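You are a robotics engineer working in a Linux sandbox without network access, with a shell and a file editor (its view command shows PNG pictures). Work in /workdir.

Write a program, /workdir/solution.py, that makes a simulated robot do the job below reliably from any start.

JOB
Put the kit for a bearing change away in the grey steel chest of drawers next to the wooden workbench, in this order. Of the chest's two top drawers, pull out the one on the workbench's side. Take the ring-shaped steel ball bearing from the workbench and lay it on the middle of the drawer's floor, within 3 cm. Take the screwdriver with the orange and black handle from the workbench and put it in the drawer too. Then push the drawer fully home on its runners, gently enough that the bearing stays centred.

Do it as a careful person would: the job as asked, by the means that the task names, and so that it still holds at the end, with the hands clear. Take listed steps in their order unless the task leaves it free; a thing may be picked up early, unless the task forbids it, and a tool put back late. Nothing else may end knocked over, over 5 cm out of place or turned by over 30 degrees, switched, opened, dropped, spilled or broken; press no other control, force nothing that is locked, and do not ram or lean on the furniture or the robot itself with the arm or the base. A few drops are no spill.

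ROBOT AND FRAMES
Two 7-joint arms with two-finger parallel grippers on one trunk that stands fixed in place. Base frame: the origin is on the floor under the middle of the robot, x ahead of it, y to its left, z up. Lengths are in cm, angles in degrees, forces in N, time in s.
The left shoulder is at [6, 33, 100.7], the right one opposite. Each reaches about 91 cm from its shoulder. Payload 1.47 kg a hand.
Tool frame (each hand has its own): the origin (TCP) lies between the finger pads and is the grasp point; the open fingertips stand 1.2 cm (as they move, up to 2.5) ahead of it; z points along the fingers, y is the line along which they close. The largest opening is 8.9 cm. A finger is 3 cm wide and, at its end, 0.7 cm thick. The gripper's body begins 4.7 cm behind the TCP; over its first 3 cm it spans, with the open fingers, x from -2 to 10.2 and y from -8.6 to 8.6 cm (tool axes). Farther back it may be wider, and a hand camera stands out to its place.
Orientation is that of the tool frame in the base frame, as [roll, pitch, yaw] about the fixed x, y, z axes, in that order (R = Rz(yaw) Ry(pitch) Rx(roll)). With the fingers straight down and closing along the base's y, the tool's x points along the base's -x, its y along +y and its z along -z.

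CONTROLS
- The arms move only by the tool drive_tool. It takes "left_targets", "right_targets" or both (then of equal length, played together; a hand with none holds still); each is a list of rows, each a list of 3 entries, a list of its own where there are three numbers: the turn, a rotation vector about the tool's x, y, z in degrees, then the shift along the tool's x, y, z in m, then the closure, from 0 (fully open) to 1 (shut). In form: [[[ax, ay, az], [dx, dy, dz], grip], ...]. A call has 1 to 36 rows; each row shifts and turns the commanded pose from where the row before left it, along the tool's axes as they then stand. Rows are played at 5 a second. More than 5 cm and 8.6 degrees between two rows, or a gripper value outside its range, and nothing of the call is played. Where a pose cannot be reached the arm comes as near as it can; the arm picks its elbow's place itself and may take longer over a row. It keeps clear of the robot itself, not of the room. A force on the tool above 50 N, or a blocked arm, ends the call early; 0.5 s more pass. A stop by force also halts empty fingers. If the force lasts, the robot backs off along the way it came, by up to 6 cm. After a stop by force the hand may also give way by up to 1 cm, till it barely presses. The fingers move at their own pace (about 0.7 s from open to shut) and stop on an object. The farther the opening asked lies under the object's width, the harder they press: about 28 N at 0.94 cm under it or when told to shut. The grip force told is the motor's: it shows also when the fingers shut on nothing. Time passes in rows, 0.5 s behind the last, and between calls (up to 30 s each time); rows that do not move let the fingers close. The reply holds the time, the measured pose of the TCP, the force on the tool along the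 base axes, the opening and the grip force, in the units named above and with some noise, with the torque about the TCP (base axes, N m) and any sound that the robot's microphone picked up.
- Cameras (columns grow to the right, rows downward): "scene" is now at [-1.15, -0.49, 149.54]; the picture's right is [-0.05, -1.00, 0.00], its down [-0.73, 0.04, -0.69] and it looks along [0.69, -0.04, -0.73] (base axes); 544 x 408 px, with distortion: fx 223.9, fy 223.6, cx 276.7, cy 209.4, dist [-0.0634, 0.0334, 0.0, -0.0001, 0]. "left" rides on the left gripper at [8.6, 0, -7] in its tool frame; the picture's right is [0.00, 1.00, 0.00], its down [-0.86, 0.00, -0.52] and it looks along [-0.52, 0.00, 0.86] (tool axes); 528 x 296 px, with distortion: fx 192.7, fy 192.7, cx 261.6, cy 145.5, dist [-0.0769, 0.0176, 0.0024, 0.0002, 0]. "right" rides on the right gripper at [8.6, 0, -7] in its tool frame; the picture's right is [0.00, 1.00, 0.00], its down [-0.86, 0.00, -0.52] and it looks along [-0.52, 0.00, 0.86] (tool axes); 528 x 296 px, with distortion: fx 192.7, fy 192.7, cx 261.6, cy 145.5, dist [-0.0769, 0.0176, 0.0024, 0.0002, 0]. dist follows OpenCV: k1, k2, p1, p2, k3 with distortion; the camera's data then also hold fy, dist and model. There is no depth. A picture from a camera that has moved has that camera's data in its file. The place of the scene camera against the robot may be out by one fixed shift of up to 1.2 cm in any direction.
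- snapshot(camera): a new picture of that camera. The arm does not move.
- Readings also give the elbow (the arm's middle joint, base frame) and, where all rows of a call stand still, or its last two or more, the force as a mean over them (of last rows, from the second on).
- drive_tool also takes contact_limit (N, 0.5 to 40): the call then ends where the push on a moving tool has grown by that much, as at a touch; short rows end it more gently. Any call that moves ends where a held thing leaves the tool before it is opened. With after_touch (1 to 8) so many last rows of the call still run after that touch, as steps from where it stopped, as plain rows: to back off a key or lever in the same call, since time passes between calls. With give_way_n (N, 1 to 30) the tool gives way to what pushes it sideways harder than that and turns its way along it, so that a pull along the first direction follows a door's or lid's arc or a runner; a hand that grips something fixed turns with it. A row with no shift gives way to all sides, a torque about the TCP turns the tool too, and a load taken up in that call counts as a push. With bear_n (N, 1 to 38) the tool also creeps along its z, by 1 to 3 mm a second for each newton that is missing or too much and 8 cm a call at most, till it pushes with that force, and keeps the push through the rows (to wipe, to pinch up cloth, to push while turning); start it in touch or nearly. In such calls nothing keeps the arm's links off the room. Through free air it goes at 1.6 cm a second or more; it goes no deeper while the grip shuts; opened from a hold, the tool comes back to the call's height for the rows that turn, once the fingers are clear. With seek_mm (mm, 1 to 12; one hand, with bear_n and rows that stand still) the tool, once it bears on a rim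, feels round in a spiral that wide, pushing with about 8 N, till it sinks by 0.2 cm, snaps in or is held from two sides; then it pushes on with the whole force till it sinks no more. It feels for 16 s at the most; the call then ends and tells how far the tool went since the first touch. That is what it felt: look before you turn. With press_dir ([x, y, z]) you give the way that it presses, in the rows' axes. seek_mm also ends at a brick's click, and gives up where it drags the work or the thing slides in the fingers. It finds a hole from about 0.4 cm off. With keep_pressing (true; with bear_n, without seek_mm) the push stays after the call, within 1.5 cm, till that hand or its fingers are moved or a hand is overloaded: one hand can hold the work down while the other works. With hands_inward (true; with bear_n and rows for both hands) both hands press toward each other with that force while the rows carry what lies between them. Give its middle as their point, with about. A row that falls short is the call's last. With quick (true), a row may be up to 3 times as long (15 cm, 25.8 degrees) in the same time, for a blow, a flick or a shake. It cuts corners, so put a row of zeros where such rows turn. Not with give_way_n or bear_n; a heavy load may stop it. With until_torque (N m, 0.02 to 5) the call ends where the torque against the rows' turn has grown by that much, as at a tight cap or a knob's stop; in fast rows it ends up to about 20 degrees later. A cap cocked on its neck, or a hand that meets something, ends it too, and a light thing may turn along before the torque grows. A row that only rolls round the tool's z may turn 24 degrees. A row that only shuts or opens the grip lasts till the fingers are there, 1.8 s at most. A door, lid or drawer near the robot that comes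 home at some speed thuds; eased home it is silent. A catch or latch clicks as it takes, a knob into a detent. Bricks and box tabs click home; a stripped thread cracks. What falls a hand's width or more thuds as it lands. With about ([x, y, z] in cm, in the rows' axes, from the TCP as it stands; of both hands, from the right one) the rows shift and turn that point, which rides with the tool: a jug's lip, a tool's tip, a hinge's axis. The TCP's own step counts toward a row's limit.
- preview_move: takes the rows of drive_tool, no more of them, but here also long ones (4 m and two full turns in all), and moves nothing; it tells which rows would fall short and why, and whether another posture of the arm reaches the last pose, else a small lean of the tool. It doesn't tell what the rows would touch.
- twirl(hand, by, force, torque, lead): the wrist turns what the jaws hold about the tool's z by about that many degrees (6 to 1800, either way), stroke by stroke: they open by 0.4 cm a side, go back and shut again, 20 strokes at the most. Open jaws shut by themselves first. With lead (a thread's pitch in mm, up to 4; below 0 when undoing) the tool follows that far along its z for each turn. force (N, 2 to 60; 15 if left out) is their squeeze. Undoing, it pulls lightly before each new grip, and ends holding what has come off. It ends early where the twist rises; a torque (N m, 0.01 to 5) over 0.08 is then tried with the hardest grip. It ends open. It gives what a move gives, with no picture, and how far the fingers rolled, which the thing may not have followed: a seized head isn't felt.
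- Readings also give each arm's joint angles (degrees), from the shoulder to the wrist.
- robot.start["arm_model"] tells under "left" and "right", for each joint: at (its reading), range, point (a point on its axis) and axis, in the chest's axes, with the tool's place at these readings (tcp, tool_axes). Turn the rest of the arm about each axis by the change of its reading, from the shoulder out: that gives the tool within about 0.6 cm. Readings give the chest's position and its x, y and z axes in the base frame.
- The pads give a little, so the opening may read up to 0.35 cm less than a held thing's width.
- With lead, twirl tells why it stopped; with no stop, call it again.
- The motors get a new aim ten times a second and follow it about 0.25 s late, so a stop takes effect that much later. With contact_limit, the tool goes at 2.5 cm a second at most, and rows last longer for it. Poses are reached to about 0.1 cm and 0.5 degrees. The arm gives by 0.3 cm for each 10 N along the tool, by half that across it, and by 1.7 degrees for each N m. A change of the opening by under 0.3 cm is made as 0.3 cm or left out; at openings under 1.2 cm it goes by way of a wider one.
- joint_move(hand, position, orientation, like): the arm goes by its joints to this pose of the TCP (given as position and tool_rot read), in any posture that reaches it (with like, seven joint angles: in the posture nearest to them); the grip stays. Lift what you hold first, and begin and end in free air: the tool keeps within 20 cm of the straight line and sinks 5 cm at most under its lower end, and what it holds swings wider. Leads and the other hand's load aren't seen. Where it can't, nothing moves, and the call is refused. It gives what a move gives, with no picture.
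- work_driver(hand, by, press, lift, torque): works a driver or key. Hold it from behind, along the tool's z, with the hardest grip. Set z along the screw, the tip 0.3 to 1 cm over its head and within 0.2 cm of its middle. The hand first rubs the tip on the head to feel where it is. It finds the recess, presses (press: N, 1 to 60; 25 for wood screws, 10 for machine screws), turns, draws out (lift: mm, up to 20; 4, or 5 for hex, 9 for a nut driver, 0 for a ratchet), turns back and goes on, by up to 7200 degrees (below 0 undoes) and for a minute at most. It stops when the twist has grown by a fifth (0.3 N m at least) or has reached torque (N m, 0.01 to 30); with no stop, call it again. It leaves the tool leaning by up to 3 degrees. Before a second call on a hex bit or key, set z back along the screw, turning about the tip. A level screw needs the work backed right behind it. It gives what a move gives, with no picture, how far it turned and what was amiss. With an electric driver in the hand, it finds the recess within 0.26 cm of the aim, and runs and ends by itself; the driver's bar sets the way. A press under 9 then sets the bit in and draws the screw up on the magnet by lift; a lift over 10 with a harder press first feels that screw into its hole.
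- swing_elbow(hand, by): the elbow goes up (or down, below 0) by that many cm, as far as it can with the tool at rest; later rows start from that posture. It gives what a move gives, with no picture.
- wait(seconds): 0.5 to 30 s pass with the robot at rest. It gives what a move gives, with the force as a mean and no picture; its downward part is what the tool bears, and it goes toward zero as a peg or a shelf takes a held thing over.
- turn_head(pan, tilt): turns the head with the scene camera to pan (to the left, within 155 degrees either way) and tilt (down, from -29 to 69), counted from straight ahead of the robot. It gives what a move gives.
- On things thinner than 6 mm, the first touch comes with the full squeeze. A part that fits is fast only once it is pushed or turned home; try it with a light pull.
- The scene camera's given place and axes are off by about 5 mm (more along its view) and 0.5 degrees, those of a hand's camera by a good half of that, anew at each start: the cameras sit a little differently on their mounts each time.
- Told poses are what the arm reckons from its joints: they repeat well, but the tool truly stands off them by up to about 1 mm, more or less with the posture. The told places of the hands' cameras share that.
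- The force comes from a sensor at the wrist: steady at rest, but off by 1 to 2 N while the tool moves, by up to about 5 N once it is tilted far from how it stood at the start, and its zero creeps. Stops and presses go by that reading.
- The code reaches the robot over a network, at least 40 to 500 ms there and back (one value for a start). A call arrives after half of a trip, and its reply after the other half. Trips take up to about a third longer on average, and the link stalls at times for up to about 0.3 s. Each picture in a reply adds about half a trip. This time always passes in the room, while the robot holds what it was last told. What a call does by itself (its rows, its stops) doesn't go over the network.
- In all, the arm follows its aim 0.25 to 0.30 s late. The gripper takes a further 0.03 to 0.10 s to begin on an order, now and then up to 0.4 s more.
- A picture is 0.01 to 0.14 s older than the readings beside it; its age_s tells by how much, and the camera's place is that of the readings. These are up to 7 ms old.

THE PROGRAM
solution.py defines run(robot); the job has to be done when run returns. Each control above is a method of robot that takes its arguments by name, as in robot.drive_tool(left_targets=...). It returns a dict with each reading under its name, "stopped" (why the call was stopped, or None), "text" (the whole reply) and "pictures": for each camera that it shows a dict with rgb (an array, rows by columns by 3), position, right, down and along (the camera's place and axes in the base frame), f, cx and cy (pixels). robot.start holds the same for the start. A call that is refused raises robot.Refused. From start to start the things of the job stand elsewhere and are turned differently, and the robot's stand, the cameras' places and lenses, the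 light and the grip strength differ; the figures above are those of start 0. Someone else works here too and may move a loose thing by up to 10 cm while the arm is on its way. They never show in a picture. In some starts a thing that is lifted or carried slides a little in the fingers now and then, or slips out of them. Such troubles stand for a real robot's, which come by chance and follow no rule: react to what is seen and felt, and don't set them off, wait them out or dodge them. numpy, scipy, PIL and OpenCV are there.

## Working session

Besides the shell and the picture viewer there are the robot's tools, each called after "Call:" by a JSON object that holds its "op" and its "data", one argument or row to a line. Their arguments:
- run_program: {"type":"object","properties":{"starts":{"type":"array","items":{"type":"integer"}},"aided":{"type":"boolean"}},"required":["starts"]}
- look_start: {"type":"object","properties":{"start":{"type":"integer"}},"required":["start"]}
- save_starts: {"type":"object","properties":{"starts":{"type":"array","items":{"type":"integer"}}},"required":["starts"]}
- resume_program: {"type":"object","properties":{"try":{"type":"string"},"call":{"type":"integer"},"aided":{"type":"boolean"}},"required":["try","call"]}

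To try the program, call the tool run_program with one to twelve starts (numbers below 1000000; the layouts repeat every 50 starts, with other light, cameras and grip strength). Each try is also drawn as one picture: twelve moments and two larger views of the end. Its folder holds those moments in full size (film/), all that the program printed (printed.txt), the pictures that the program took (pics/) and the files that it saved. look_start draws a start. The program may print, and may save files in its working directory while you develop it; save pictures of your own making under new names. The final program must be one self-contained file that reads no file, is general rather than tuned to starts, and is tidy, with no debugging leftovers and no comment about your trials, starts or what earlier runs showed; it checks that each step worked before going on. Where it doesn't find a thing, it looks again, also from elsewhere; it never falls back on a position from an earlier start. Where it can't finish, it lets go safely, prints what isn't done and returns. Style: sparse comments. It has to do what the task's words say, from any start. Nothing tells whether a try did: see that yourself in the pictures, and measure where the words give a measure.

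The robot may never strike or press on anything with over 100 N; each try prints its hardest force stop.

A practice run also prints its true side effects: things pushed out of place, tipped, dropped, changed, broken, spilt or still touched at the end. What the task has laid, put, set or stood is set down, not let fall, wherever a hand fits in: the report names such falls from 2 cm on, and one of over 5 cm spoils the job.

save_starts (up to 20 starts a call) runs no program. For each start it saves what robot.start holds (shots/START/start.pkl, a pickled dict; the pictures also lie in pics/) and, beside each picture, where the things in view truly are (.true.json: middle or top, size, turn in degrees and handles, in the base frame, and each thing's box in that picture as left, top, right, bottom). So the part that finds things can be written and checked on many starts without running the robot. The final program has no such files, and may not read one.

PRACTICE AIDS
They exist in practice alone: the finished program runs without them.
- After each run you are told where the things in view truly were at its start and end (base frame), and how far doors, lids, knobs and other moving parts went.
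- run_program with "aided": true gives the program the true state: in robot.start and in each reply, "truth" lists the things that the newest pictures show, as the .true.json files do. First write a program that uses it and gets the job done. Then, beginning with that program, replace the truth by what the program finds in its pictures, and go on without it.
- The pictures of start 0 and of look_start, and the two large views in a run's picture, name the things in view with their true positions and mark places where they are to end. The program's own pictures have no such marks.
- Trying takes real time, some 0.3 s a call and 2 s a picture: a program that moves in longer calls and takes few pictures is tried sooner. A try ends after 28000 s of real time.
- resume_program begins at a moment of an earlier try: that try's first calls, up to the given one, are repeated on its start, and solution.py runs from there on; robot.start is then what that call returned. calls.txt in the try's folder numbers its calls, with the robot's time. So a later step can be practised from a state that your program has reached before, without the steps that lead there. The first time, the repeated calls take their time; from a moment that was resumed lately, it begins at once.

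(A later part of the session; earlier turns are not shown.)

```bash
cd /workdir && cat src/a_head.py src/b_arm.py
```

```text
"""Put a ball bearing and a screwdriver away in the top drawer next to the workbench.

Lengths are in cm, angles in degrees, forces in N; positions are in the robot's base frame.
"""
from collections import namedtuple

import cv2
import numpy as np
from scipy import ndimage
from scipy.optimize import minimize
from scipy.spatial import cKDTree
from scipy.spatial.transform import Rotation

# The robot
HANDS = ("left", "right")
MAX_OPENING = 8.87
PLATE_FRONT, PLATE_TOP = 16.0, 74.0
PARKED = np.array([80.0, -62.0, -35.0, 100.0, -48.0, 125.0, -140.0])

# The chest. Depths count from the face of the shut drawers.
CHEST_TOP, CHEST_DEPTH, CHEST_EDGE, COLUMN_PITCH = 88.0, 50.0, 1.1, 40.0
LABEL_HEIGHTS, LABEL_LENGTH, LABEL_WIDTH = (83.8, 65.1, 46.4), 13.2, 2.5
FRONT_HALF_WIDTH, FRONT_BOTTOM, FRONT_TOP, FRONT_THICKNESS = 19.0, 67.5, 86.5, 1.9
BAR_HEIGHT, BAR_STANDOFF, BAR_DIAMETER = 75.0, 3.4, 1.0
FLOOR_HEIGHT, FLOOR_HALF_WIDTH, FLOOR_LENGTH, WALL_TOP = 69.4, 17.4, 42.6, 85.3
FLOOR_MIDDLE = FRONT_THICKNESS + FLOOR_LENGTH / 2
TRAVEL = 33.7

# The workbench and the kit
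BENCH_TOP = 90.0
BEARING_DIAMETER, BEARING_HEIGHT = 4.2, 1.2
HANDLE_DIAMETER = 3.1
TOOLS_HEIGHT = 3.4

UP = np.array([0.0, 0.0, 1.0])


class Trouble(Exception):
    """A step that cannot be done."""


# ---------------------------------------------------------------- geometry

def unit(v):
    v = np.asarray(v, float)
    return v / np.linalg.norm(v, axis=-1, keepdims=True)


def heading(angle):
    a = np.radians(angle)
    return np.stack([np.cos(a), np.sin(a), np.zeros_like(a)], -1)


def azimuth(v):
    return np.degrees(np.arctan2(v[..., 1], v[..., 0]))


def wrap(angle):
    return (angle + 180) % 360 - 180


def turn(axis, angle):
    """Rotation matrices about the axis x, y or z."""
    a = np.radians(np.asarray(angle, float))
    i, j = {"x": (1, 2), "y": (2, 0), "z": (0, 1)}[axis]
    r = np.zeros(a.shape + (3, 3))
    r[..., 3 - i - j, 3 - i - j] = 1
    r[..., i, i] = r[..., j, j] = np.cos(a)
    r[..., j, i], r[..., i, j] = np.sin(a), -np.sin(a)
    return r


def apply(r, v):
    return (r @ np.asarray(v, float)[..., None])[..., 0]


def transposed(r):
    return np.swapaxes(r, -1, -2)


def downward(facing, lean=0.0, roll=0.0):
    """Fingers down with the camera on the side `facing`; the wrist leans to that side and rolls across it."""
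    return turn("z", facing) @ turn("x", roll) @ turn("y", lean) @ turn("x", 180)


def tip_length(opening):
    """How far the fingertips stand ahead of the TCP; they swing forward as they close."""
    return 1.2 + 5.5 * (np.sqrt(1 - ((opening / 2 - 0.9) / 5.5) ** 2) - 0.764)


# ---------------------------------------------------------------- arm model

# Spheres round the links of the right arm: (link, place in its frame, radius)
LINK_SPHERES = [
    (0, (0, 0, 0), 5.8), (0, (0, 0, -10), 5.5), (0, (0, 0, -20), 6.3),
    (1, (0, 9, 0), 5.5), (1, (0, 9, 8), 5.2), (1, (0, 8, 14), 5.2), (1, (0, 1, 17), 5.2),
    (2, (0, 0, 23), 5.0),
    (3, (0, 0, 0), 5.2), (3, (0, -7, 0), 5.2), (3, (-3.5, -7.5, 7), 5.0), (3, (-7, -7, 13), 5.0),
    (3, (-7.7, 0, 15), 4.6),
    (4, (0, 0, -12.5), 4.6), (4, (0, -3.5, -6.5), 4.2), (4, (0, -5, 0), 4.3),
    (5, (0, 1, 0), 4.5), (5, (-7.6, 0, -1.5), 4.6), (5, (-7.6, 0, 3.5), 4.6), (5, (-7.6, 0, 8), 4.6)]
BASE_SPHERES, FOREARM_SPHERE, LINK_MARGIN = 3, 13, 1.0


def hand_spheres(opening):
    """Spheres (x, y, z, radius) round the gripper and its camera in the tool frame, without the fingers."""
    knuckle = 3.2 + 0.42 * opening
    return np.array([(0, 0, -13.5, 4.6), (0, 2, -9.5, 3.8), (0, -2, -9.5, 3.8), (0, knuckle, -5.8, 1.7),
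                     (0, -knuckle, -5.8, 1.7), (8.6, 0, -7, 2.0), (6, 0, -10.5, 1.8)])


def finger_spheres(opening):
    y, z = opening / 2 + 0.4, tip_length(opening)
    return np.array([(x, side * y, z - back, 0.8) for x in (0.9, -0.9) for side in (1, -1) for back in (0.6, 3)])


class Arm:
    """Kinematics of one arm for batches of postures; the joints turn about z, y, z, y, z, y, z."""

    def __init__(self, start, hand):
        model = start["arm_model"][hand]
        self.limits = np.array(model["range"], float)
        origin = np.array(start["chest position"], float)
        rot, shift, points, axes = np.eye(3), np.zeros(3), [], []
        for point, axis, angle in zip(np.array(model["point"]), unit(model["axis"]), model["at"]):
            points.append(rot @ point + shift)
            axes.append(rot @ axis)
            back = Rotation.from_rotvec(-angle * axis, degrees=True).as_matrix()
            rot, shift = rot @ back, shift + rot @ (point - back @ point)
        self.sign = np.sign(np.sum(axes, axis=1))
        self.shoulder = points[0] + origin
        self.upper, self.fore = points[3] - points[0], points[4] - points[3]
        to_tcp = rot @ model["tcp"] + shift - points[4]
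        self.offset, self.tool = to_tcp * [1, 0, 0], to_tcp * [0, 0, 1]
        self.mount = np.round(rot @ np.array(model["tool_axes"]).T)
        mirror = [1, -1, 1] if hand == "left" else [1, 1, 1]
        self.sphere_link = np.array([s[0] for s in LINK_SPHERES])
        self.sphere_place = np.array([s[1] for s in LINK_SPHERES], float) * mirror
        self.sphere_radius = np.array([s[2] for s in LINK_SPHERES])

    def forward(self, q):
        """The TCP, the tool's rotation, and the origin and rotation of each link."""
        angles = np.asarray(q, float) * self.sign
        rot, place = np.eye(3), np.broadcast_to(self.shoulder, angles.shape[:-1] + (3,))
        steps = {3: self.upper, 4: self.fore, 6: self.offset}
        places, rots = [], []
        for k, axis in enumerate("zyzyzyz"):
            if k in steps:
                place = place + rot @ steps[k]
            rot = rot @ turn(axis, angles[..., k])
            places.append(place)
            rots.append(rot)
        return place + rot @ self.tool, rot @ self.mount, np.stack(places, -2), np.stack(rots, -3)

    def postures(self, p, r, step=5):
        """Elbow-up postures that reach the poses, in closed form for each angle of the last joint.

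        Returns the postures and, for each, the index of its pose.
        """
        last = np.arange(-165, 166, step, dtype=float)
        index, a7 = np.repeat(np.arange(len(p)), len(last)), np.tile(last, len(p))
        r6 = r[index] @ self.mount.T @ turn("z", -a7)
        v = apply(transposed(r6), self.shoulder - p[index]) + self.tool + self.offset
        lu, lf = np.linalg.norm(self.upper), np.linalg.norm(self.fore)
        bend = (np.sum(v * v, -1) - lu ** 2 - lf ** 2) / (2 * lu * lf)
        straight = np.arctan2(self.upper[0], self.upper[2]) - np.arctan2(self.fore[0], self.fore[2])
        a4 = np.degrees(straight + np.arccos(np.clip(bend, -1, 1)))
        u = -self.fore - apply(turn("y", -a4), self.upper)
        ratio = u[:, 2] / np.hypot(v[:, 0], v[:, 2])
        found = []
        for branch in (1, -1):
            a6 = wrap(np.degrees(np.arctan2(-v[:, 0], v[:, 2]) + branch * np.arccos(np.clip(ratio, -1, 1))))
            a5 = wrap(azimuth(u) - azimuth(apply(turn("y", a6), v)))
            r3 = r6 @ turn("y", -a6) @ turn("z", -a5) @ turn("y", -a4)
            for side in (1, -1):
                a2 = side * np.degrees(np.arccos(np.clip(r3[:, 2, 2], -1, 1)))
                a1 = azimuth(side * r3[:, :, 2])
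                a3 = azimuth(side * r3[:, 2, :] * [-1, 1, 1])
                q = np.stack([a1, a2, a3, a4, a5, a6, a7], -1) * self.sign
                ok = (np.abs(bend) < 1) & (np.abs(ratio) < 1) & (self.slack(q) > 0)
                ok &= (np.abs(a3) < 90) & (np.abs(a5) < 135) & (a6 > 0) & (np.abs(a2) < 85)
                found.append((q[ok], index[ok]))
        return np.concatenate([f[0] for f in found]), np.concatenate([f[1] for f in found])

    def slack(self, q):
        """Degrees left to the nearest joint stop or to the stretched elbow."""
        stops = np.minimum(q - self.limits[:, 0], self.limits[:, 1] - q).min(-1)
        return np.minimum(stops, q[..., 3] - 24)

    def follow(self, q, p, r):
        """The postures that the least joint motion gives for nearby poses, and by how much they miss."""
        for _ in range(3):
            tcp, rot, places, rots = self.forward(q)
            axes = np.stack([rots[:, k, :, 1 if k % 2 else 2] * self.sign[k] for k in range(7)], 1)
            jacobian = np.concatenate([np.cross(axes, tcp[:, None] - places), 20 * axes], -1)
            error = np.concatenate([p - tcp, 10 * np.cross(transposed(rot), transposed(r)).sum(1)], -1)
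            gram = transposed(jacobian) @ jacobian + 0.1 * np.eye(6)
            q = q + np.clip(np.degrees(jacobian @ np.linalg.solve(gram, error[..., None]))[..., 0], -15, 15)
        return q, np.linalg.norm(error, axis=-1)

    def spheres(self, q, extra):
        """Centres and radii of the spheres round the arm, then of `extra` ones given in the tool frame."""
        tcp, rot, places, rots = self.forward(q)
        links = places[..., self.sphere_link, :] + apply(rots[..., self.sphere_link, :, :], self.sphere_place)
        hand = tcp[..., None, :] + extra[:, :3] @ transposed(rot)
        return np.concatenate([links, hand], -2), np.r_[self.sphere_radius + LINK_MARGIN, extra[:, 3]]
```

```bash
cd /workdir && cat src/c_vision.py
```

```text
# ---------------------------------------------------------------- vision

class Picture:
    """A camera picture that can be sampled at points of the room."""

    def __init__(self, data, opening=None):
        self.eye = np.array(data["position"], float)
        self.axes = np.array([data["right"], data["down"], data["along"]], float)
        self.focal = np.array([data["f"], data.get("fy", data["f"])])
        self.centre = np.array([data["cx"], data["cy"]])
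        self.distortion = data.get("dist", np.zeros(5))
        rgb = cv2.GaussianBlur(np.asarray(data["rgb"], np.float32), (0, 0), 0.5)
        red, green, blue = np.moveaxis(np.log(rgb + 12), -1, 0)
        self.light = np.log(rgb.mean(-1) + 12)
        self.warmth = red - blue
        self.redness = red - green
        if opening is not None:
            self.hide_fingers(opening)

    def hide_fingers(self, opening):
        rows, columns = np.indices(self.light.shape)
        across, down = (columns - self.centre[0]) / self.focal[0], (rows - self.centre[1]) / self.focal[1]
        hidden = (down > 0.62) | ((down > 0.08) & (np.abs(across) > (opening / 2 - 0.4) / 13)
                                  & (np.abs(across) < opening / 26 + 1.8 * down))
        for layer in (self.light, self.warmth, self.redness):
            layer[hidden] = np.nan

    def pixels(self, points):
        c = (points - self.eye) @ self.axes.T
        x, y = (c[..., k] / np.maximum(c[..., 2], 1e-3) for k in (0, 1))
        k1, k2, p1, p2, k3 = self.distortion
        r2 = np.minimum(x * x + y * y, 4)
        gain = 1 + r2 * (k1 + r2 * (k2 + r2 * k3))
        u = x * gain + 2 * p1 * x * y + p2 * (r2 + 2 * x * x)
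        v = y * gain + p1 * (r2 + 2 * y * y) + 2 * p2 * x * y
        return np.where((c[..., 2:] > 1) & (r2[..., None] < 4), np.stack([u, v], -1) * self.focal + self.centre, -9)

    def sample(self, layer, points):
        """The layer where the points appear; NaN where they are out of sight."""
        uv = self.pixels(points)
        return ndimage.map_coordinates(layer, [uv[..., 1], uv[..., 0]], order=1, cval=np.nan)

    def wood(self, points):
        return (self.sample(self.warmth, points) > 0.38) & (self.sample(self.redness, points) > 0.08)


def level_grid(low, high, z, step):
    x, y = np.meshgrid(np.arange(low[0], high[0], step), np.arange(low[1], high[1], step), indexing="ij")
    return np.stack([x, y, np.full_like(x, z)], -1)


def climb(score, start, steps):
    """The nearest maximum of score."""
    start = np.asarray(start, float)
    simplex = np.vstack([start, start + np.diag(steps)])
    best = minimize(lambda v: -score(v), start, method="Nelder-Mead",
                    options={"initial_simplex": simplex, "xatol": 0.01, "fatol": 1e-5})
    return best.x, -best.fun


def label_contrast(picture, pose, inset):
    """How much brighter each drawer label is than its surround, for a chest front at (x, y, yaw)."""
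    along = np.linspace(-0.45, 0.45, 14) * LABEL_LENGTH
    sides = [(a, s * LABEL_WIDTH / 2, 0, s) for a in along for s in (1, -1)]
    ends = [(s * LABEL_LENGTH / 2, h, s, 0) for h in np.linspace(-0.8, 0.8, 5) for s in (1, -1)]
    rim = np.array(sides + ends)
    middles = np.array([(side * COLUMN_PITCH / 2, z) for z in LABEL_HEIGHTS for side in (1, -1)])
    face = np.array([heading(pose[2] + 90), UP])
    inner, outer = (picture.sample(picture.light, [pose[0], pose[1], 0]
                                   + (middles[:, None] + rim[:, :2] + s * inset * rim[:, 2:]) @ face) for s in (-1, 1))
    return np.clip(np.nan_to_num(inner - outer), -0.3, 0.8).mean(1)


def fit_chest(picture, pose, insets):
    weights = np.repeat([1.0, 0.6, 0.2], 2)
    for inset in insets:
        pose, _ = climb(lambda v: weights @ label_contrast(picture, v, inset), pose, [inset, inset, 1.5 * inset])
    return pose, label_contrast(picture, pose, 0.6)


def find_chest(picture):
    """Poses (x, y, yaw) of the middle of the chest's front that fit the white labels, the likeliest first."""
    grid = level_grid((15, -100), (125, 100), 0, 0.5)
    stripes = np.zeros(grid.shape[:2], np.float32)
    for z, weight in zip(LABEL_HEIGHTS, (1.0, 0.6, 0.4)):
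        above, high, low, below = (picture.sample(picture.light, grid + (z + dz) * UP) for dz in (2.3, 0.6, -0.6, -2.3))
        stripes += weight * np.clip(np.nan_to_num((high + low) / 2 - np.maximum(above, below)), 0, 0.4)
    line = np.arange(-36, 36.1, 0.5)
    on_label = np.abs(np.abs(line) - COLUMN_PITCH / 2) < LABEL_LENGTH / 2
    pattern = np.where(on_label, 1 / on_label.sum(), -1 / (~on_label).sum())
    guesses = []
    for yaw in np.arange(-80, 81, 2.0):
        kernel = np.zeros((147, 147), np.float32)
        cells = np.round(73 + 2 * line[:, None] * heading(yaw + 90)[:2]).astype(int)
        np.add.at(kernel, tuple(cells.T), pattern)
        match = cv2.filter2D(stripes, -1, kernel, borderType=cv2.BORDER_CONSTANT)
        peak = np.unravel_index(match.argmax(), match.shape)
        guesses.append((match[peak], (*grid[peak][:2], yaw)))
    best = fit_chest(picture, max(guesses)[1], (0.9, 0.6))[0]
    column = np.array([*COLUMN_PITCH * heading(best[2] + 90)[:2], 0])
    fits = [fit_chest(picture, best + k * column, (0.6,)) for k in (0, 1, -1)]
    return [pose for pose, contrast in sorted(fits, key=lambda fit: -fit[1].sum())
            if contrast[:2].max() > 0.15 and contrast.sum() > 0.6]


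def refine_chest(picture, pose):
    """The chest's pose from a near view, given a rough one; None if the labels don't fit."""
    shifts = [pose + [*(a * heading(pose[2]) + b * heading(pose[2] + 90))[:2], 0]
              for a in np.arange(-4.5, 4.6, 0.5) for b in np.arange(-3, 3.1, 1.0)]
    start = max(shifts, key=lambda v: label_contrast(picture, v, 0.7)[:4].sum())
    pose, contrast = fit_chest(picture, start, (0.6, 0.25))
    return pose if contrast[:2].max() > 0.15 and contrast[2:4].max() > 0.1 else None


Sighting = namedtuple("Sighting", "place yaw score")  # place lies on the surface, under the ring or handle


def peaks(values, window, count):
    values = np.nan_to_num(values, nan=-9)
    found = np.argwhere((values == ndimage.maximum_filter(values, window)) & (values > 0))
    return [tuple(i) for i in found[np.argsort(-values[tuple(found.T)])[:count]]]


def bearing_match(picture, places):
    """How well a light hub, a dark seal and a light rim show in each of 12 directions."""
    spokes = heading(np.arange(0, 360, 30.0))
    top = places[..., None, :] + BEARING_HEIGHT * UP
    hub, seal, rim = (picture.sample(picture.light, top + r * spokes) for r in (0.45, 1.18, 1.83))
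    return np.nan_to_num(hub - seal), np.nan_to_num(rim - seal)


def find_bearing(picture, grid, inside):
    def rough(places):
        hub, rim = bearing_match(picture, places)
        return np.sort(np.minimum(hub, 2 * rim + 0.1), -1)[..., 1:5].mean(-1)

    def fine(v):
        hub, rim = bearing_match(picture, np.array([*v, height]))
        return np.minimum(hub, 1).mean() + np.minimum(rim, 1).mean() - hub.std()

    height = grid[0, 0, 2]
    match = np.zeros(inside.shape)
    match[inside] = rough(grid[inside])
    found = []
    for peak in peaks(match, 9, 6):
        place = np.array([*climb(fine, grid[peak][:2], [0.15, 0.15])[0], height])
        face = place + BEARING_HEIGHT * UP + np.multiply.outer([0.4, 1.1, 1.6], heading(np.arange(0, 360, 30.0)))
        around = place + 3.6 * heading(np.arange(0, 360, 30.0))
        warmth = np.nan_to_num(picture.sample(picture.warmth, face), nan=1).mean()
        on_wood = picture.wood(around).mean() > 0.5
        if warmth < (np.nanmedian(picture.sample(picture.warmth, around)) - 0.25 if on_wood else 0.35):
            found.append(Sighting(place, 0.0, float(rough(place))))
    return max((s for s in found if s.score > 0.2), key=lambda s: s.score, default=None)


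def driver_template():
    """Points (along, across, toward the eye) on and beside a screwdriver, and the part that each belongs to."""
    points = []
    for s in np.arange(-4.2, 5.9, 0.4):
        radius = np.interp(s, [-4.4, -3.2, 1.0, 3.2, 5.8], [1.3, 1.6, 1.6, 1.25, 1.25])
        part = "grip" if -3.0 < s < 3.2 else "orange"
        points += [(s, k * radius, radius * np.sqrt(1 - k * k), part) for k in np.linspace(-0.85, 0.85, 7)]
        points += [(s, side * (radius + gap), 0, "ground") for side in (1, -1) for gap in (0.3, 0.8)]
    for s in np.arange(7.4, 14.1, 0.4):
        points += [(s, t, 0, "shaft") for t in (-0.12, 0.12)] + [(s, t, 0, "ground") for t in (-1, -0.6, 0.6, 1)]
    parts = np.array([[p[3] == name for name in ("ground", "orange", "grip", "shaft")] for p in points], float)
    return np.array([p[:3] for p in points]), parts


DRIVER_POINTS, DRIVER_PARTS = driver_template()


def driver_match(picture, poses, height):
    """The share of the picture's variation that a screwdriver at (x, y, yaw) explains; below 0 for wrong colours."""
    along = heading(poses[..., 2])
    middle = np.concatenate([poses[..., :2], np.full(poses.shape[:-1] + (1,), height + HANDLE_DIAMETER / 2)], -1)
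    across = unit(np.cross(along, picture.eye - middle))
    points = middle[..., None, :] + DRIVER_POINTS @ np.stack([along, across, np.cross(across, along)], -2)
    red, light = np.maximum(picture.sample(picture.redness, points), -0.1), picture.sample(picture.light, points)
    seen = np.isfinite(red)
    counts = seen @ DRIVER_PARTS + 1e-6
    explained, total, means = 0, 1e-6, []
    for values in (np.nan_to_num(red), 0.25 * np.nan_to_num(light)):
        mean = values.sum(-1, keepdims=True) / counts.sum(-1, keepdims=True)
        means.append(values @ DRIVER_PARTS / counts)
        explained += np.sum(counts * (means[-1] - mean) ** 2, -1)
        total += np.sum(seen * (values - mean) ** 2, -1)
    (ground, orange, grip, shaft), (_, orange_light, grip_light, _) = (np.moveaxis(m, -1, 0) for m in means)
    faults = [0.05 - (orange - ground), 0.15 - (orange - grip), 0.12 - (orange - shaft),
              0.03 - (orange_light - grip_light), 0.4 - (counts / DRIVER_PARTS.sum(0))[..., :3].min(-1)]
    return explained / total * (0.7 + 0.3 * seen.mean(-1)) - 8 * np.maximum(faults, 0).sum(0)


def find_screwdriver(picture, grid, inside):
    height, step = grid[0, 0, 2], grid[1, 0, 0] - grid[0, 0, 0]
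    red = np.maximum(np.nan_to_num(picture.sample(picture.redness, grid + 2.3 * UP)), 0)
    red = ndimage.gaussian_filter(red, 0.4 / step)
    orange = red - ndimage.grey_opening(red, size=int(5 / step))
    yaws = np.arange(0, 360, 6.0)
    starts = []
    for peak in peaks(orange * inside, int(3 / step), 12):
        poses = np.vstack([np.column_stack([(grid[peak] - s * heading(yaws))[:, :2], yaws]) for s in (4.6, -4.0)])
        values = driver_match(picture, poses, height)
        for half in (values[:len(yaws)].argmax(), len(yaws) + values[len(yaws):].argmax()):
            starts.append((values[half], tuple(poses[half])))
    fits = [climb(lambda v: driver_match(picture, v, height), start, [0.4, 0.4, 3])
            for _, start in sorted(starts, reverse=True)[:4]]
    return max((Sighting(np.array([*pose[:2], height]), wrap(pose[2]), score) for pose, score in fits if score > 0.58),
               key=lambda s: s.score, default=None)


def label_travel(picture, site):
    """How far the drawer's label stands out from the chest, or None if it isn't seen."""
    travels = np.arange(-3, TRAVEL + 3, 0.1)
    front = site.pose()
    column = 0 if site.side > 0 else 1
    contrast = [label_contrast(picture, front - [*t * site.inward[:2], 0], 0.5)[column] for t in travels]
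    return travels[np.argmax(contrast)] if max(contrast) > 0.15 else None
```

```bash
cd /workdir && cat src/d_site.py src/e_plan.py
```

```text
# ---------------------------------------------------------------- the room

def box_distance(points, boxes):
    """Distance from points to each box (low corner, high corner); below 0 inside."""
    beyond = np.maximum(boxes[:, 0] - points[..., None, :], points[..., None, :] - boxes[:, 1])
    return np.linalg.norm(np.maximum(beyond, 0), axis=-1) + np.minimum(beyond.max(-1), 0)


STAND = np.array([[(-14, -46, 0), (PLATE_FRONT, 46, PLATE_TOP)], [(-12.5, -3.5, 0), (-5.5, 3.5, 150)],
                  [(-12, -7, 142), (4, 7, 160)]], float)


class Site:
    """The chest and the workbench. Local axes: depth into the chest, across toward the bench, and height."""

    def __init__(self, front, side):
        self.side = side
        self.pulled = 0.0
        self.bench_front = self.bench_edge = None
        self.set_pose(front)

    def set_pose(self, front):
        self.yaw = front[2]
        self.inward, self.benchward = heading(self.yaw), self.side * heading(self.yaw + 90)
        self.origin = np.array([front[0], front[1], 0]) + COLUMN_PITCH / 2 * self.benchward

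    def pose(self):
        return np.array([*(self.origin - COLUMN_PITCH / 2 * self.benchward)[:2], self.yaw])

    @classmethod
    def beside_bench(cls, picture, front):
        """The site for this pose of the chest, if a wooden top adjoins it on one side."""
        depth, across = np.meshgrid(np.arange(-45, 45, 0.5), np.arange(0, 70, 0.5), indexing="ij")
        for side in (-1, 1):
            site = cls(front, side)
            wood = picture.wood(site.at(depth, across, BENCH_TOP))
            wood = ndimage.binary_opening(wood, iterations=2)
            if wood[:, 80:].mean() < 0.3:
                continue
            site.bench_front = depth[np.argmax(wood[:, 80:].mean(1) > 0.4), 0]
            site.bench_edge = across[0, np.argmax(wood[depth[:, 0] > site.bench_front].mean(0) > 0.4)]
            if FRONT_HALF_WIDTH - 2 < site.bench_edge < 45:
                return site
        return None

    def at(self, depth, across, height):
        return self.origin + np.stack(np.broadcast_arrays(depth, across, height), -1) @ self.axes()

    def axes(self):
        return np.array([self.inward, self.benchward, UP])

    def local(self, points):
        return (points - self.origin) @ self.axes().T

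    def floor_middle(self):
        return self.at(FLOOR_MIDDLE - self.pulled, 0, FLOOR_HEIGHT)

    def room_to_pull(self):
        """How far the drawer can come out before its runners end or its front nears the robot's stand."""
        corners = self.at(0, np.array([-1, 1]) * FRONT_HALF_WIDTH, 0)
        return min(TRAVEL - 1.2, (corners[:, 0].min() - PLATE_FRONT - 0.8) / self.inward[0])

    def on_surface(self, points, height, margin=0.0):
        """Which points lie over the bench, the chest's top, the drawer's floor or the robot's stand."""
        depth, across, _ = np.moveaxis(self.local(points), -1, 0)
        if height == BENCH_TOP:
            return (depth > self.bench_front + margin) & (depth < CHEST_DEPTH - 2) & (across > self.bench_edge + margin)
        if height == CHEST_TOP:
            return (depth > CHEST_EDGE + margin) & (depth < 30) & (np.abs(across - 7) < 13 - margin)
        if height == FLOOR_HEIGHT:
            return ((np.abs(depth + self.pulled - FLOOR_MIDDLE) < FLOOR_LENGTH / 2 - margin)
                    & (np.abs(across) < FLOOR_HALF_WIDTH - margin))
        return (points[..., 0] < PLATE_FRONT - margin) & (points[..., 0] > 0) & (np.abs(points[..., 1]) < 24)

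    def boxes(self):
        half, far, front = COLUMN_PITCH / 2, -1.5 * COLUMN_PITCH, -self.pulled
        return np.array([
            [(self.bench_front, self.bench_edge, 0), (CHEST_DEPTH, 200, BENCH_TOP)],
            [(CHEST_EDGE, far, WALL_TOP), (CHEST_DEPTH, half, CHEST_TOP)],
            [(10, far, CHEST_TOP), (CHEST_DEPTH, 0, CHEST_TOP + 9)],  # what stands on the chest
            [(-BAR_STANDOFF, far, 0), (CHEST_DEPTH, -half, FRONT_TOP)],
            [(front, -half, 0), (CHEST_DEPTH, half, FLOOR_HEIGHT)],
            [(front, -FRONT_HALF_WIDTH, FRONT_BOTTOM), (front + FRONT_THICKNESS, FRONT_HALF_WIDTH, FRONT_TOP)],
            [(front, FLOOR_HALF_WIDTH, 0), (CHEST_DEPTH, FRONT_HALF_WIDTH, WALL_TOP)],
            [(front, -FRONT_HALF_WIDTH, 0), (CHEST_DEPTH, -FLOOR_HALF_WIDTH, WALL_TOP)],
            [(CHEST_DEPTH, -200, 0), (200, 200, 300)]], float)  # the wall

    def distance(self, points):
        return np.minimum(box_distance(self.local(points), self.boxes()).min(-1), box_distance(points, STAND).min(-1))


class Clutter:
    """Other things that lie on a surface, as points under them."""

    def __init__(self, points, top):
        self.tree = cKDTree(np.vstack([np.reshape(points, (-1, 3))[:, :2], [1e3, 1e3]]))
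        self.top = top

    def distance(self, points):
        flat = self.tree.query(points[..., :2], distance_upper_bound=15)[0]
        return np.hypot(np.minimum(flat, 15), np.maximum(points[..., 2] - self.top, 0))


def bench_clutter(picture, site, own=None):
    """What isn't wood on the bench, apart from the points `own`."""
    depth, across = np.meshgrid(np.arange(site.bench_front + 2.5, CHEST_DEPTH - 4, 0.4),
                                np.arange(site.bench_edge + 2.5, site.bench_edge + 75, 0.4), indexing="ij")
    points = site.at(depth, across, BENCH_TOP + 0.7)
    warmth, redness = picture.sample(picture.warmth, points), picture.sample(picture.redness, points)
    wood = picture.wood(points)
    if not wood.any():
        return Clutter([], BENCH_TOP)
    other = (warmth < 0.5 * np.median(warmth[wood])) | (np.abs(redness - np.median(redness[wood])) > 0.15)
    points = points[ndimage.binary_opening(other, np.ones((2, 2)))]
    if own is not None:
        points = points[Clutter(own, 1e3).distance(points) > 3.4]
    return Clutter(points, BENCH_TOP + TOOLS_HEIGHT)


# ---------------------------------------------------------------- the kit and how it is held

Style = namedtuple("Style", "lean flip")  # what stays the same between taking a thing and putting it down


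class Kit:
    """A thing to put away; `body` holds points along it from its grip point, each with a radius."""

    def __init__(self, name, find, width, grip_height, grip_shift, body, leans, rolls, flips):
        self.name, self.find, self.width = name, find, width
        self.grip_height, self.grip_shift, self.body = grip_height, grip_shift, np.array(body, float)
        self.styles = [Style(lean, flip) for lean in leans for flip in flips]
        self.rolls = rolls
        self.is_round = len(body) == 1
        self.opening = width + 2.6

    def outline(self, place, yaw):
        return place + (self.grip_shift + self.body[:, :1]) * heading(yaw)

    def grasp(self, place, yaw, style, roll):
        """The tool's pose on the thing, with the lowest corner of the fingers just clear of the surface."""
        r = downward(yaw + style.flip, style.lean, roll)
        point = place + self.grip_shift * heading(yaw) + self.grip_height * UP - 0.02 * style.lean * r[:, 0]
        corner = 1.5 * abs(r[2, 0]) + (self.width / 2 + 0.7) * abs(r[2, 1])
        reach = (point[2] - place[2] - 0.15 - corner) / -r[2, 2]
        return point + (reach - tip_length(self.width)) * r[:, 2], r

    def held_spheres(self, style):
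        p, r = self.grasp(np.zeros(3), 0.0, style, 0.0)
        return np.column_stack([(self.outline(self.grip_height * UP, 0.0) - p) @ r, self.body[:, 1]])

    def is_held(self, opening):
        return self.width - 0.9 < opening < self.width + 0.5


BEARING = Kit("ball bearing", find_bearing, BEARING_DIAMETER, 0.8, 0.0, [(0, 2.1)],
              leans=(0, 10, -10, 17, -17, 24, -24, 30, -30), rolls=(0,), flips=(0,))
SCREWDRIVER = Kit("screwdriver", find_screwdriver, 3.2, HANDLE_DIAMETER / 2, 0.5,
                  [(-3.6, 1.7), (0, 1.7), (3.8, 1.5), (7.5, 0.5), (11, 0.5), (14.8, 0.5)],
                  leans=(0, 13, -13, 26, -26, -38), rolls=(0, 9, -9, 18, -18), flips=(0, 180))


# ---------------------------------------------------------------- planning

Plan = namedtuple("Plan", "score hand route first last tag")  # first, last: the postures at the route's ends
ENTRY_HEIGHT = 103.0
CARRY_HEIGHT = 99.5


def stack(routes):
    return (np.array([[pose[0] for pose in route] for route in routes]),
            np.array([[pose[1] for pose in route] for route in routes]))


class Planner:
    """Rates routes of one hand, which are lists of poses joined by straight moves."""

    def __init__(self, hand, arms, other_posture, site, opening, low=None, clutter=None):
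        self.hand, self.arm, self.site, self.clutter = hand, arms[hand], site, clutter
        body = hand_spheres(opening)
        self.extra = body if low is None else np.vstack([body, low])
        self.first_low = len(LINK_SPHERES) + len(body)
        self.other = arms[HANDS[1 - HANDS.index(hand)]].spheres(other_posture, hand_spheres(MAX_OPENING))

    def clearance(self, q):
        """Room left to the furniture and the robot, and to loose things."""
        centres, radii = self.arm.spheres(q, self.extra)
        links = len(LINK_SPHERES)
        loose = np.full(len(q), 9.0)
        if self.clutter is not None:
            loose = (self.clutter.distance(centres[:, links:]) - radii[links:]).min(-1)
        # Fingers and held things may touch the surface under them.
        centres[:, self.first_low:, 2] += radii[self.first_low:] + 2.5
        gaps = [self.site.distance(centres[:, BASE_SPHERES:]) - radii[BASE_SPHERES:]]
        outer, outer_radii = centres[:, FOREARM_SPHERE:], radii[FOREARM_SPHERE:]
        for near, near_radii in (self.other, (centres[:, :FOREARM_SPHERE - 6], radii[:FOREARM_SPHERE - 6])):
            squares = (np.sum(outer ** 2, -1)[..., None] + np.sum(near ** 2, -1)[..., None, :]
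                       - 2 * outer @ transposed(near))
            gaps.append((np.sqrt(np.maximum(squares, 0)) - near_radii).min(-1) - outer_radii + LINK_MARGIN)
        return np.min([gap.min(-1) for gap in gaps], 0), loose

    def rate(self, q):
        """How comfortable postures are: 0 at best, minus infinity if they are unsafe."""
        room, loose = self.clearance(q)
        slack = self.arm.slack(q)
        rating = (-0.5 * np.maximum(3 - room, 0) ** 2 - 4 * np.maximum(1.2 - loose, 0)
                  - 0.008 * np.maximum(22 - slack, 0) ** 2)
        return np.where((room > 0.3) & (slack > 3), rating, -np.inf)

    def trace(self, q, p, r):
        """Follows routes from the postures q; gives the postures at their ends and the worst rating on the way."""
        q, worst = np.array(q, float), np.zeros(len(q))
        for k in range(1, p.shape[1]):
            swing = Rotation.from_matrix(transposed(r[:, k - 1]) @ r[:, k]).as_rotvec()
            shift = p[:, k] - p[:, k - 1]
            steps = 1 + int(max(np.linalg.norm(shift, axis=-1).max() / 4, np.linalg.norm(swing, axis=-1).max() / 0.2))
            for t in np.arange(1, steps + 1) / steps:
                live = np.isfinite(worst)
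                if not live.any():
                    return q, worst
                aim = r[live, k - 1] @ Rotation.from_rotvec(t * swing[live]).as_matrix()
                q[live], miss = self.arm.follow(q[live], p[live, k - 1] + t * shift[live], aim)
                worst[live] = np.minimum(worst[live], np.where(miss < 0.3, self.rate(q[live]), -np.inf))
        return q, worst

    def from_here(self, q, routes, costs):
        """Plans for routes that begin at the posture q, the best first."""
        last, worst = self.trace(np.tile(q, (len(routes), 1)), *stack(routes))
        scores = worst - costs
        return [Plan(scores[k], self.hand, routes[k], q, last[k], k) for k in np.argsort(-scores) if worst[k] > -np.inf]

    def from_anywhere(self, routes, costs, near, key=-1, tries=150):
        """Plans with a free first posture, the best first; the posture is chosen at the pose `key` of the routes."""
        p, r = stack(routes)
        key %= p.shape[1]
        q, index = self.arm.postures(p[:, key], r[:, key], step=8)
        if not len(q):
            return []
        elbow = self.arm.forward(q)[2][:, 3, 2]
        prices = np.asarray(costs)[index] + 0.04 * np.maximum(115 - elbow, 0) + 0.004 * np.abs(q - near).max(-1)
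        ratings = self.rate(q)
        chosen = np.argsort(prices - ratings)[:tries]
        chosen = chosen[np.isfinite(ratings[chosen])]
        if not len(chosen):
            return []
        q, index = q[chosen], index[chosen]
        first, before = self.trace(q, p[index, key::-1], r[index, key::-1])
        last, after = self.trace(q, p[index, key:], r[index, key:])
        scores = np.minimum(ratings[chosen], np.minimum(before, after)) - prices[chosen]
        return [Plan(scores[k], self.hand, routes[index[k]], first[k], last[k], index[k])
                for k in np.argsort(-scores) if scores[k] > -np.inf]

    def sweep(self, postures):
        """The least room on a move by the joints through these postures."""
        t = np.linspace(0, 1, 25)[:, None]
        return self.clearance(np.vstack([a + t * (b - a) for a, b in zip(postures, postures[1:])]))[0].min()


def approach(pose, shoulder, height, follow_lean=1.0):
    """The way down to a working pose: from a high entry by a place to look from and one to check from."""
    p, r = pose
    back = -r[:, 2] / -r[2, 2]
    back[:2] *= follow_lean
    check, look = p + 3.5 * back, p + 10 * back
    entry = look + max(height - look[2], 0) * (back * [0.7, 0.7, 1])
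    away = (entry - shoulder) * [1, 1, 0]
    stretch = unit(away) * np.clip(np.linalg.norm(away) - 62, 0, 4)
    if p[2] > FRONT_TOP:
        look = look - stretch
    return [(entry - stretch, r), (look, r), (check, r), (p, r)]


def carry_route(start, descent, site, long_way):
    """From the pose `start` at carrying height round the front of the chest, then down `descent`."""
    (p0, r0), (p1, r1) = start, descent[0]
    yaw = wrap(azimuth(r1[:, 0]) - azimuth(r0[:, 0]))
    yaw -= 360 * np.sign(yaw) * long_way
    tilt = Rotation.from_matrix((turn("z", yaw) @ r0).T @ r1).as_rotvec()
    route = [start]
    for t in (0.25, 0.5, 0.75):
        p = p0 + t * (p1 - p0)
        p[2] = max(p[2], CARRY_HEIGHT)
        depth, across, _ = site.local(p)
        if across < site.bench_edge:
            p = p - max(depth - max(site.local(p1)[0], -4), 0) * site.inward
        route.append((p, turn("z", t * yaw) @ r0 @ Rotation.from_rotvec(t * tilt).as_matrix()))
    return route + descent


Target = namedtuple("Target", "place yaw cost")


def drawer_targets(kit, site, taken):
    """Places on the drawer's floor: the middle for the bearing, any that leaves it alone for the screwdriver."""
    if kit is BEARING:
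        return [Target(site.floor_middle(), site.yaw + yaw, 0.0) for yaw in range(0, 360, 15)]
    targets = []
    for depth in np.arange(8, 25, 4.0) - site.pulled:
        for across in (-10, -5, 0, 5, 10):
            for yaw in range(0, 360, 30):
                place = site.at(depth, across, FLOOR_HEIGHT)
                outline = kit.outline(place, site.yaw + yaw)
                apart = taken.distance(outline).min()
                if site.on_surface(outline, FLOOR_HEIGHT, 3.0).all() and apart > 8.5:
                    rolling = abs(np.sin(np.radians(yaw)))
                    targets.append(Target(place, site.yaw + yaw, 1.2 * rolling + 0.2 * max(11 - apart, 0)))
    return targets


def bench_targets(kit, site, clutter):
    """Free places near the bench's corner, where both hands can get at a thing."""
    targets = []
    for depth in (9, 15, 21):
        for across in (8, 14, 20):
            for yaw in range(0, 360, 45):
                place = site.at(site.bench_front + depth, site.bench_edge + across, BENCH_TOP)
                outline = kit.outline(place, site.yaw + yaw)
                if site.on_surface(outline, BENCH_TOP, 5.0).all() and clutter.distance(outline).min() > 5:
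                    targets.append(Target(place, site.yaw + yaw, 0.1 * across + 0.05 * depth))
    return targets


def handle_pose(site, pulled, tilt, lean, flip):
    """The grip on the handle's bar: slanting down toward the front, one finger behind the bar."""
    t, s = np.radians([tilt, lean])
    z = np.cos(s) * (np.sin(t) * site.inward - np.cos(t) * UP) - np.sin(s) * site.benchward
    y = flip * (np.cos(t) * site.inward + np.sin(t) * UP)
    bar = site.at(-pulled - BAR_STANDOFF, 0.05 * lean, BAR_HEIGHT)
    return bar - 0.8 * z, np.column_stack([np.cross(y, z), y, z])


def handle_approach(site, pulled, style):
    p, r = handle_pose(site, pulled, *style)
    near = p - 4.5 * r[:, 2]
    above = near + 13 * UP + min(max(pulled - 22, -2), 0) * site.inward
    entry = above + (ENTRY_HEIGHT - above[2]) * UP + np.clip(pulled - 15, -3, 8) * site.inward
    return [(entry, r), (above, r), (near, r), (p, r)]
```

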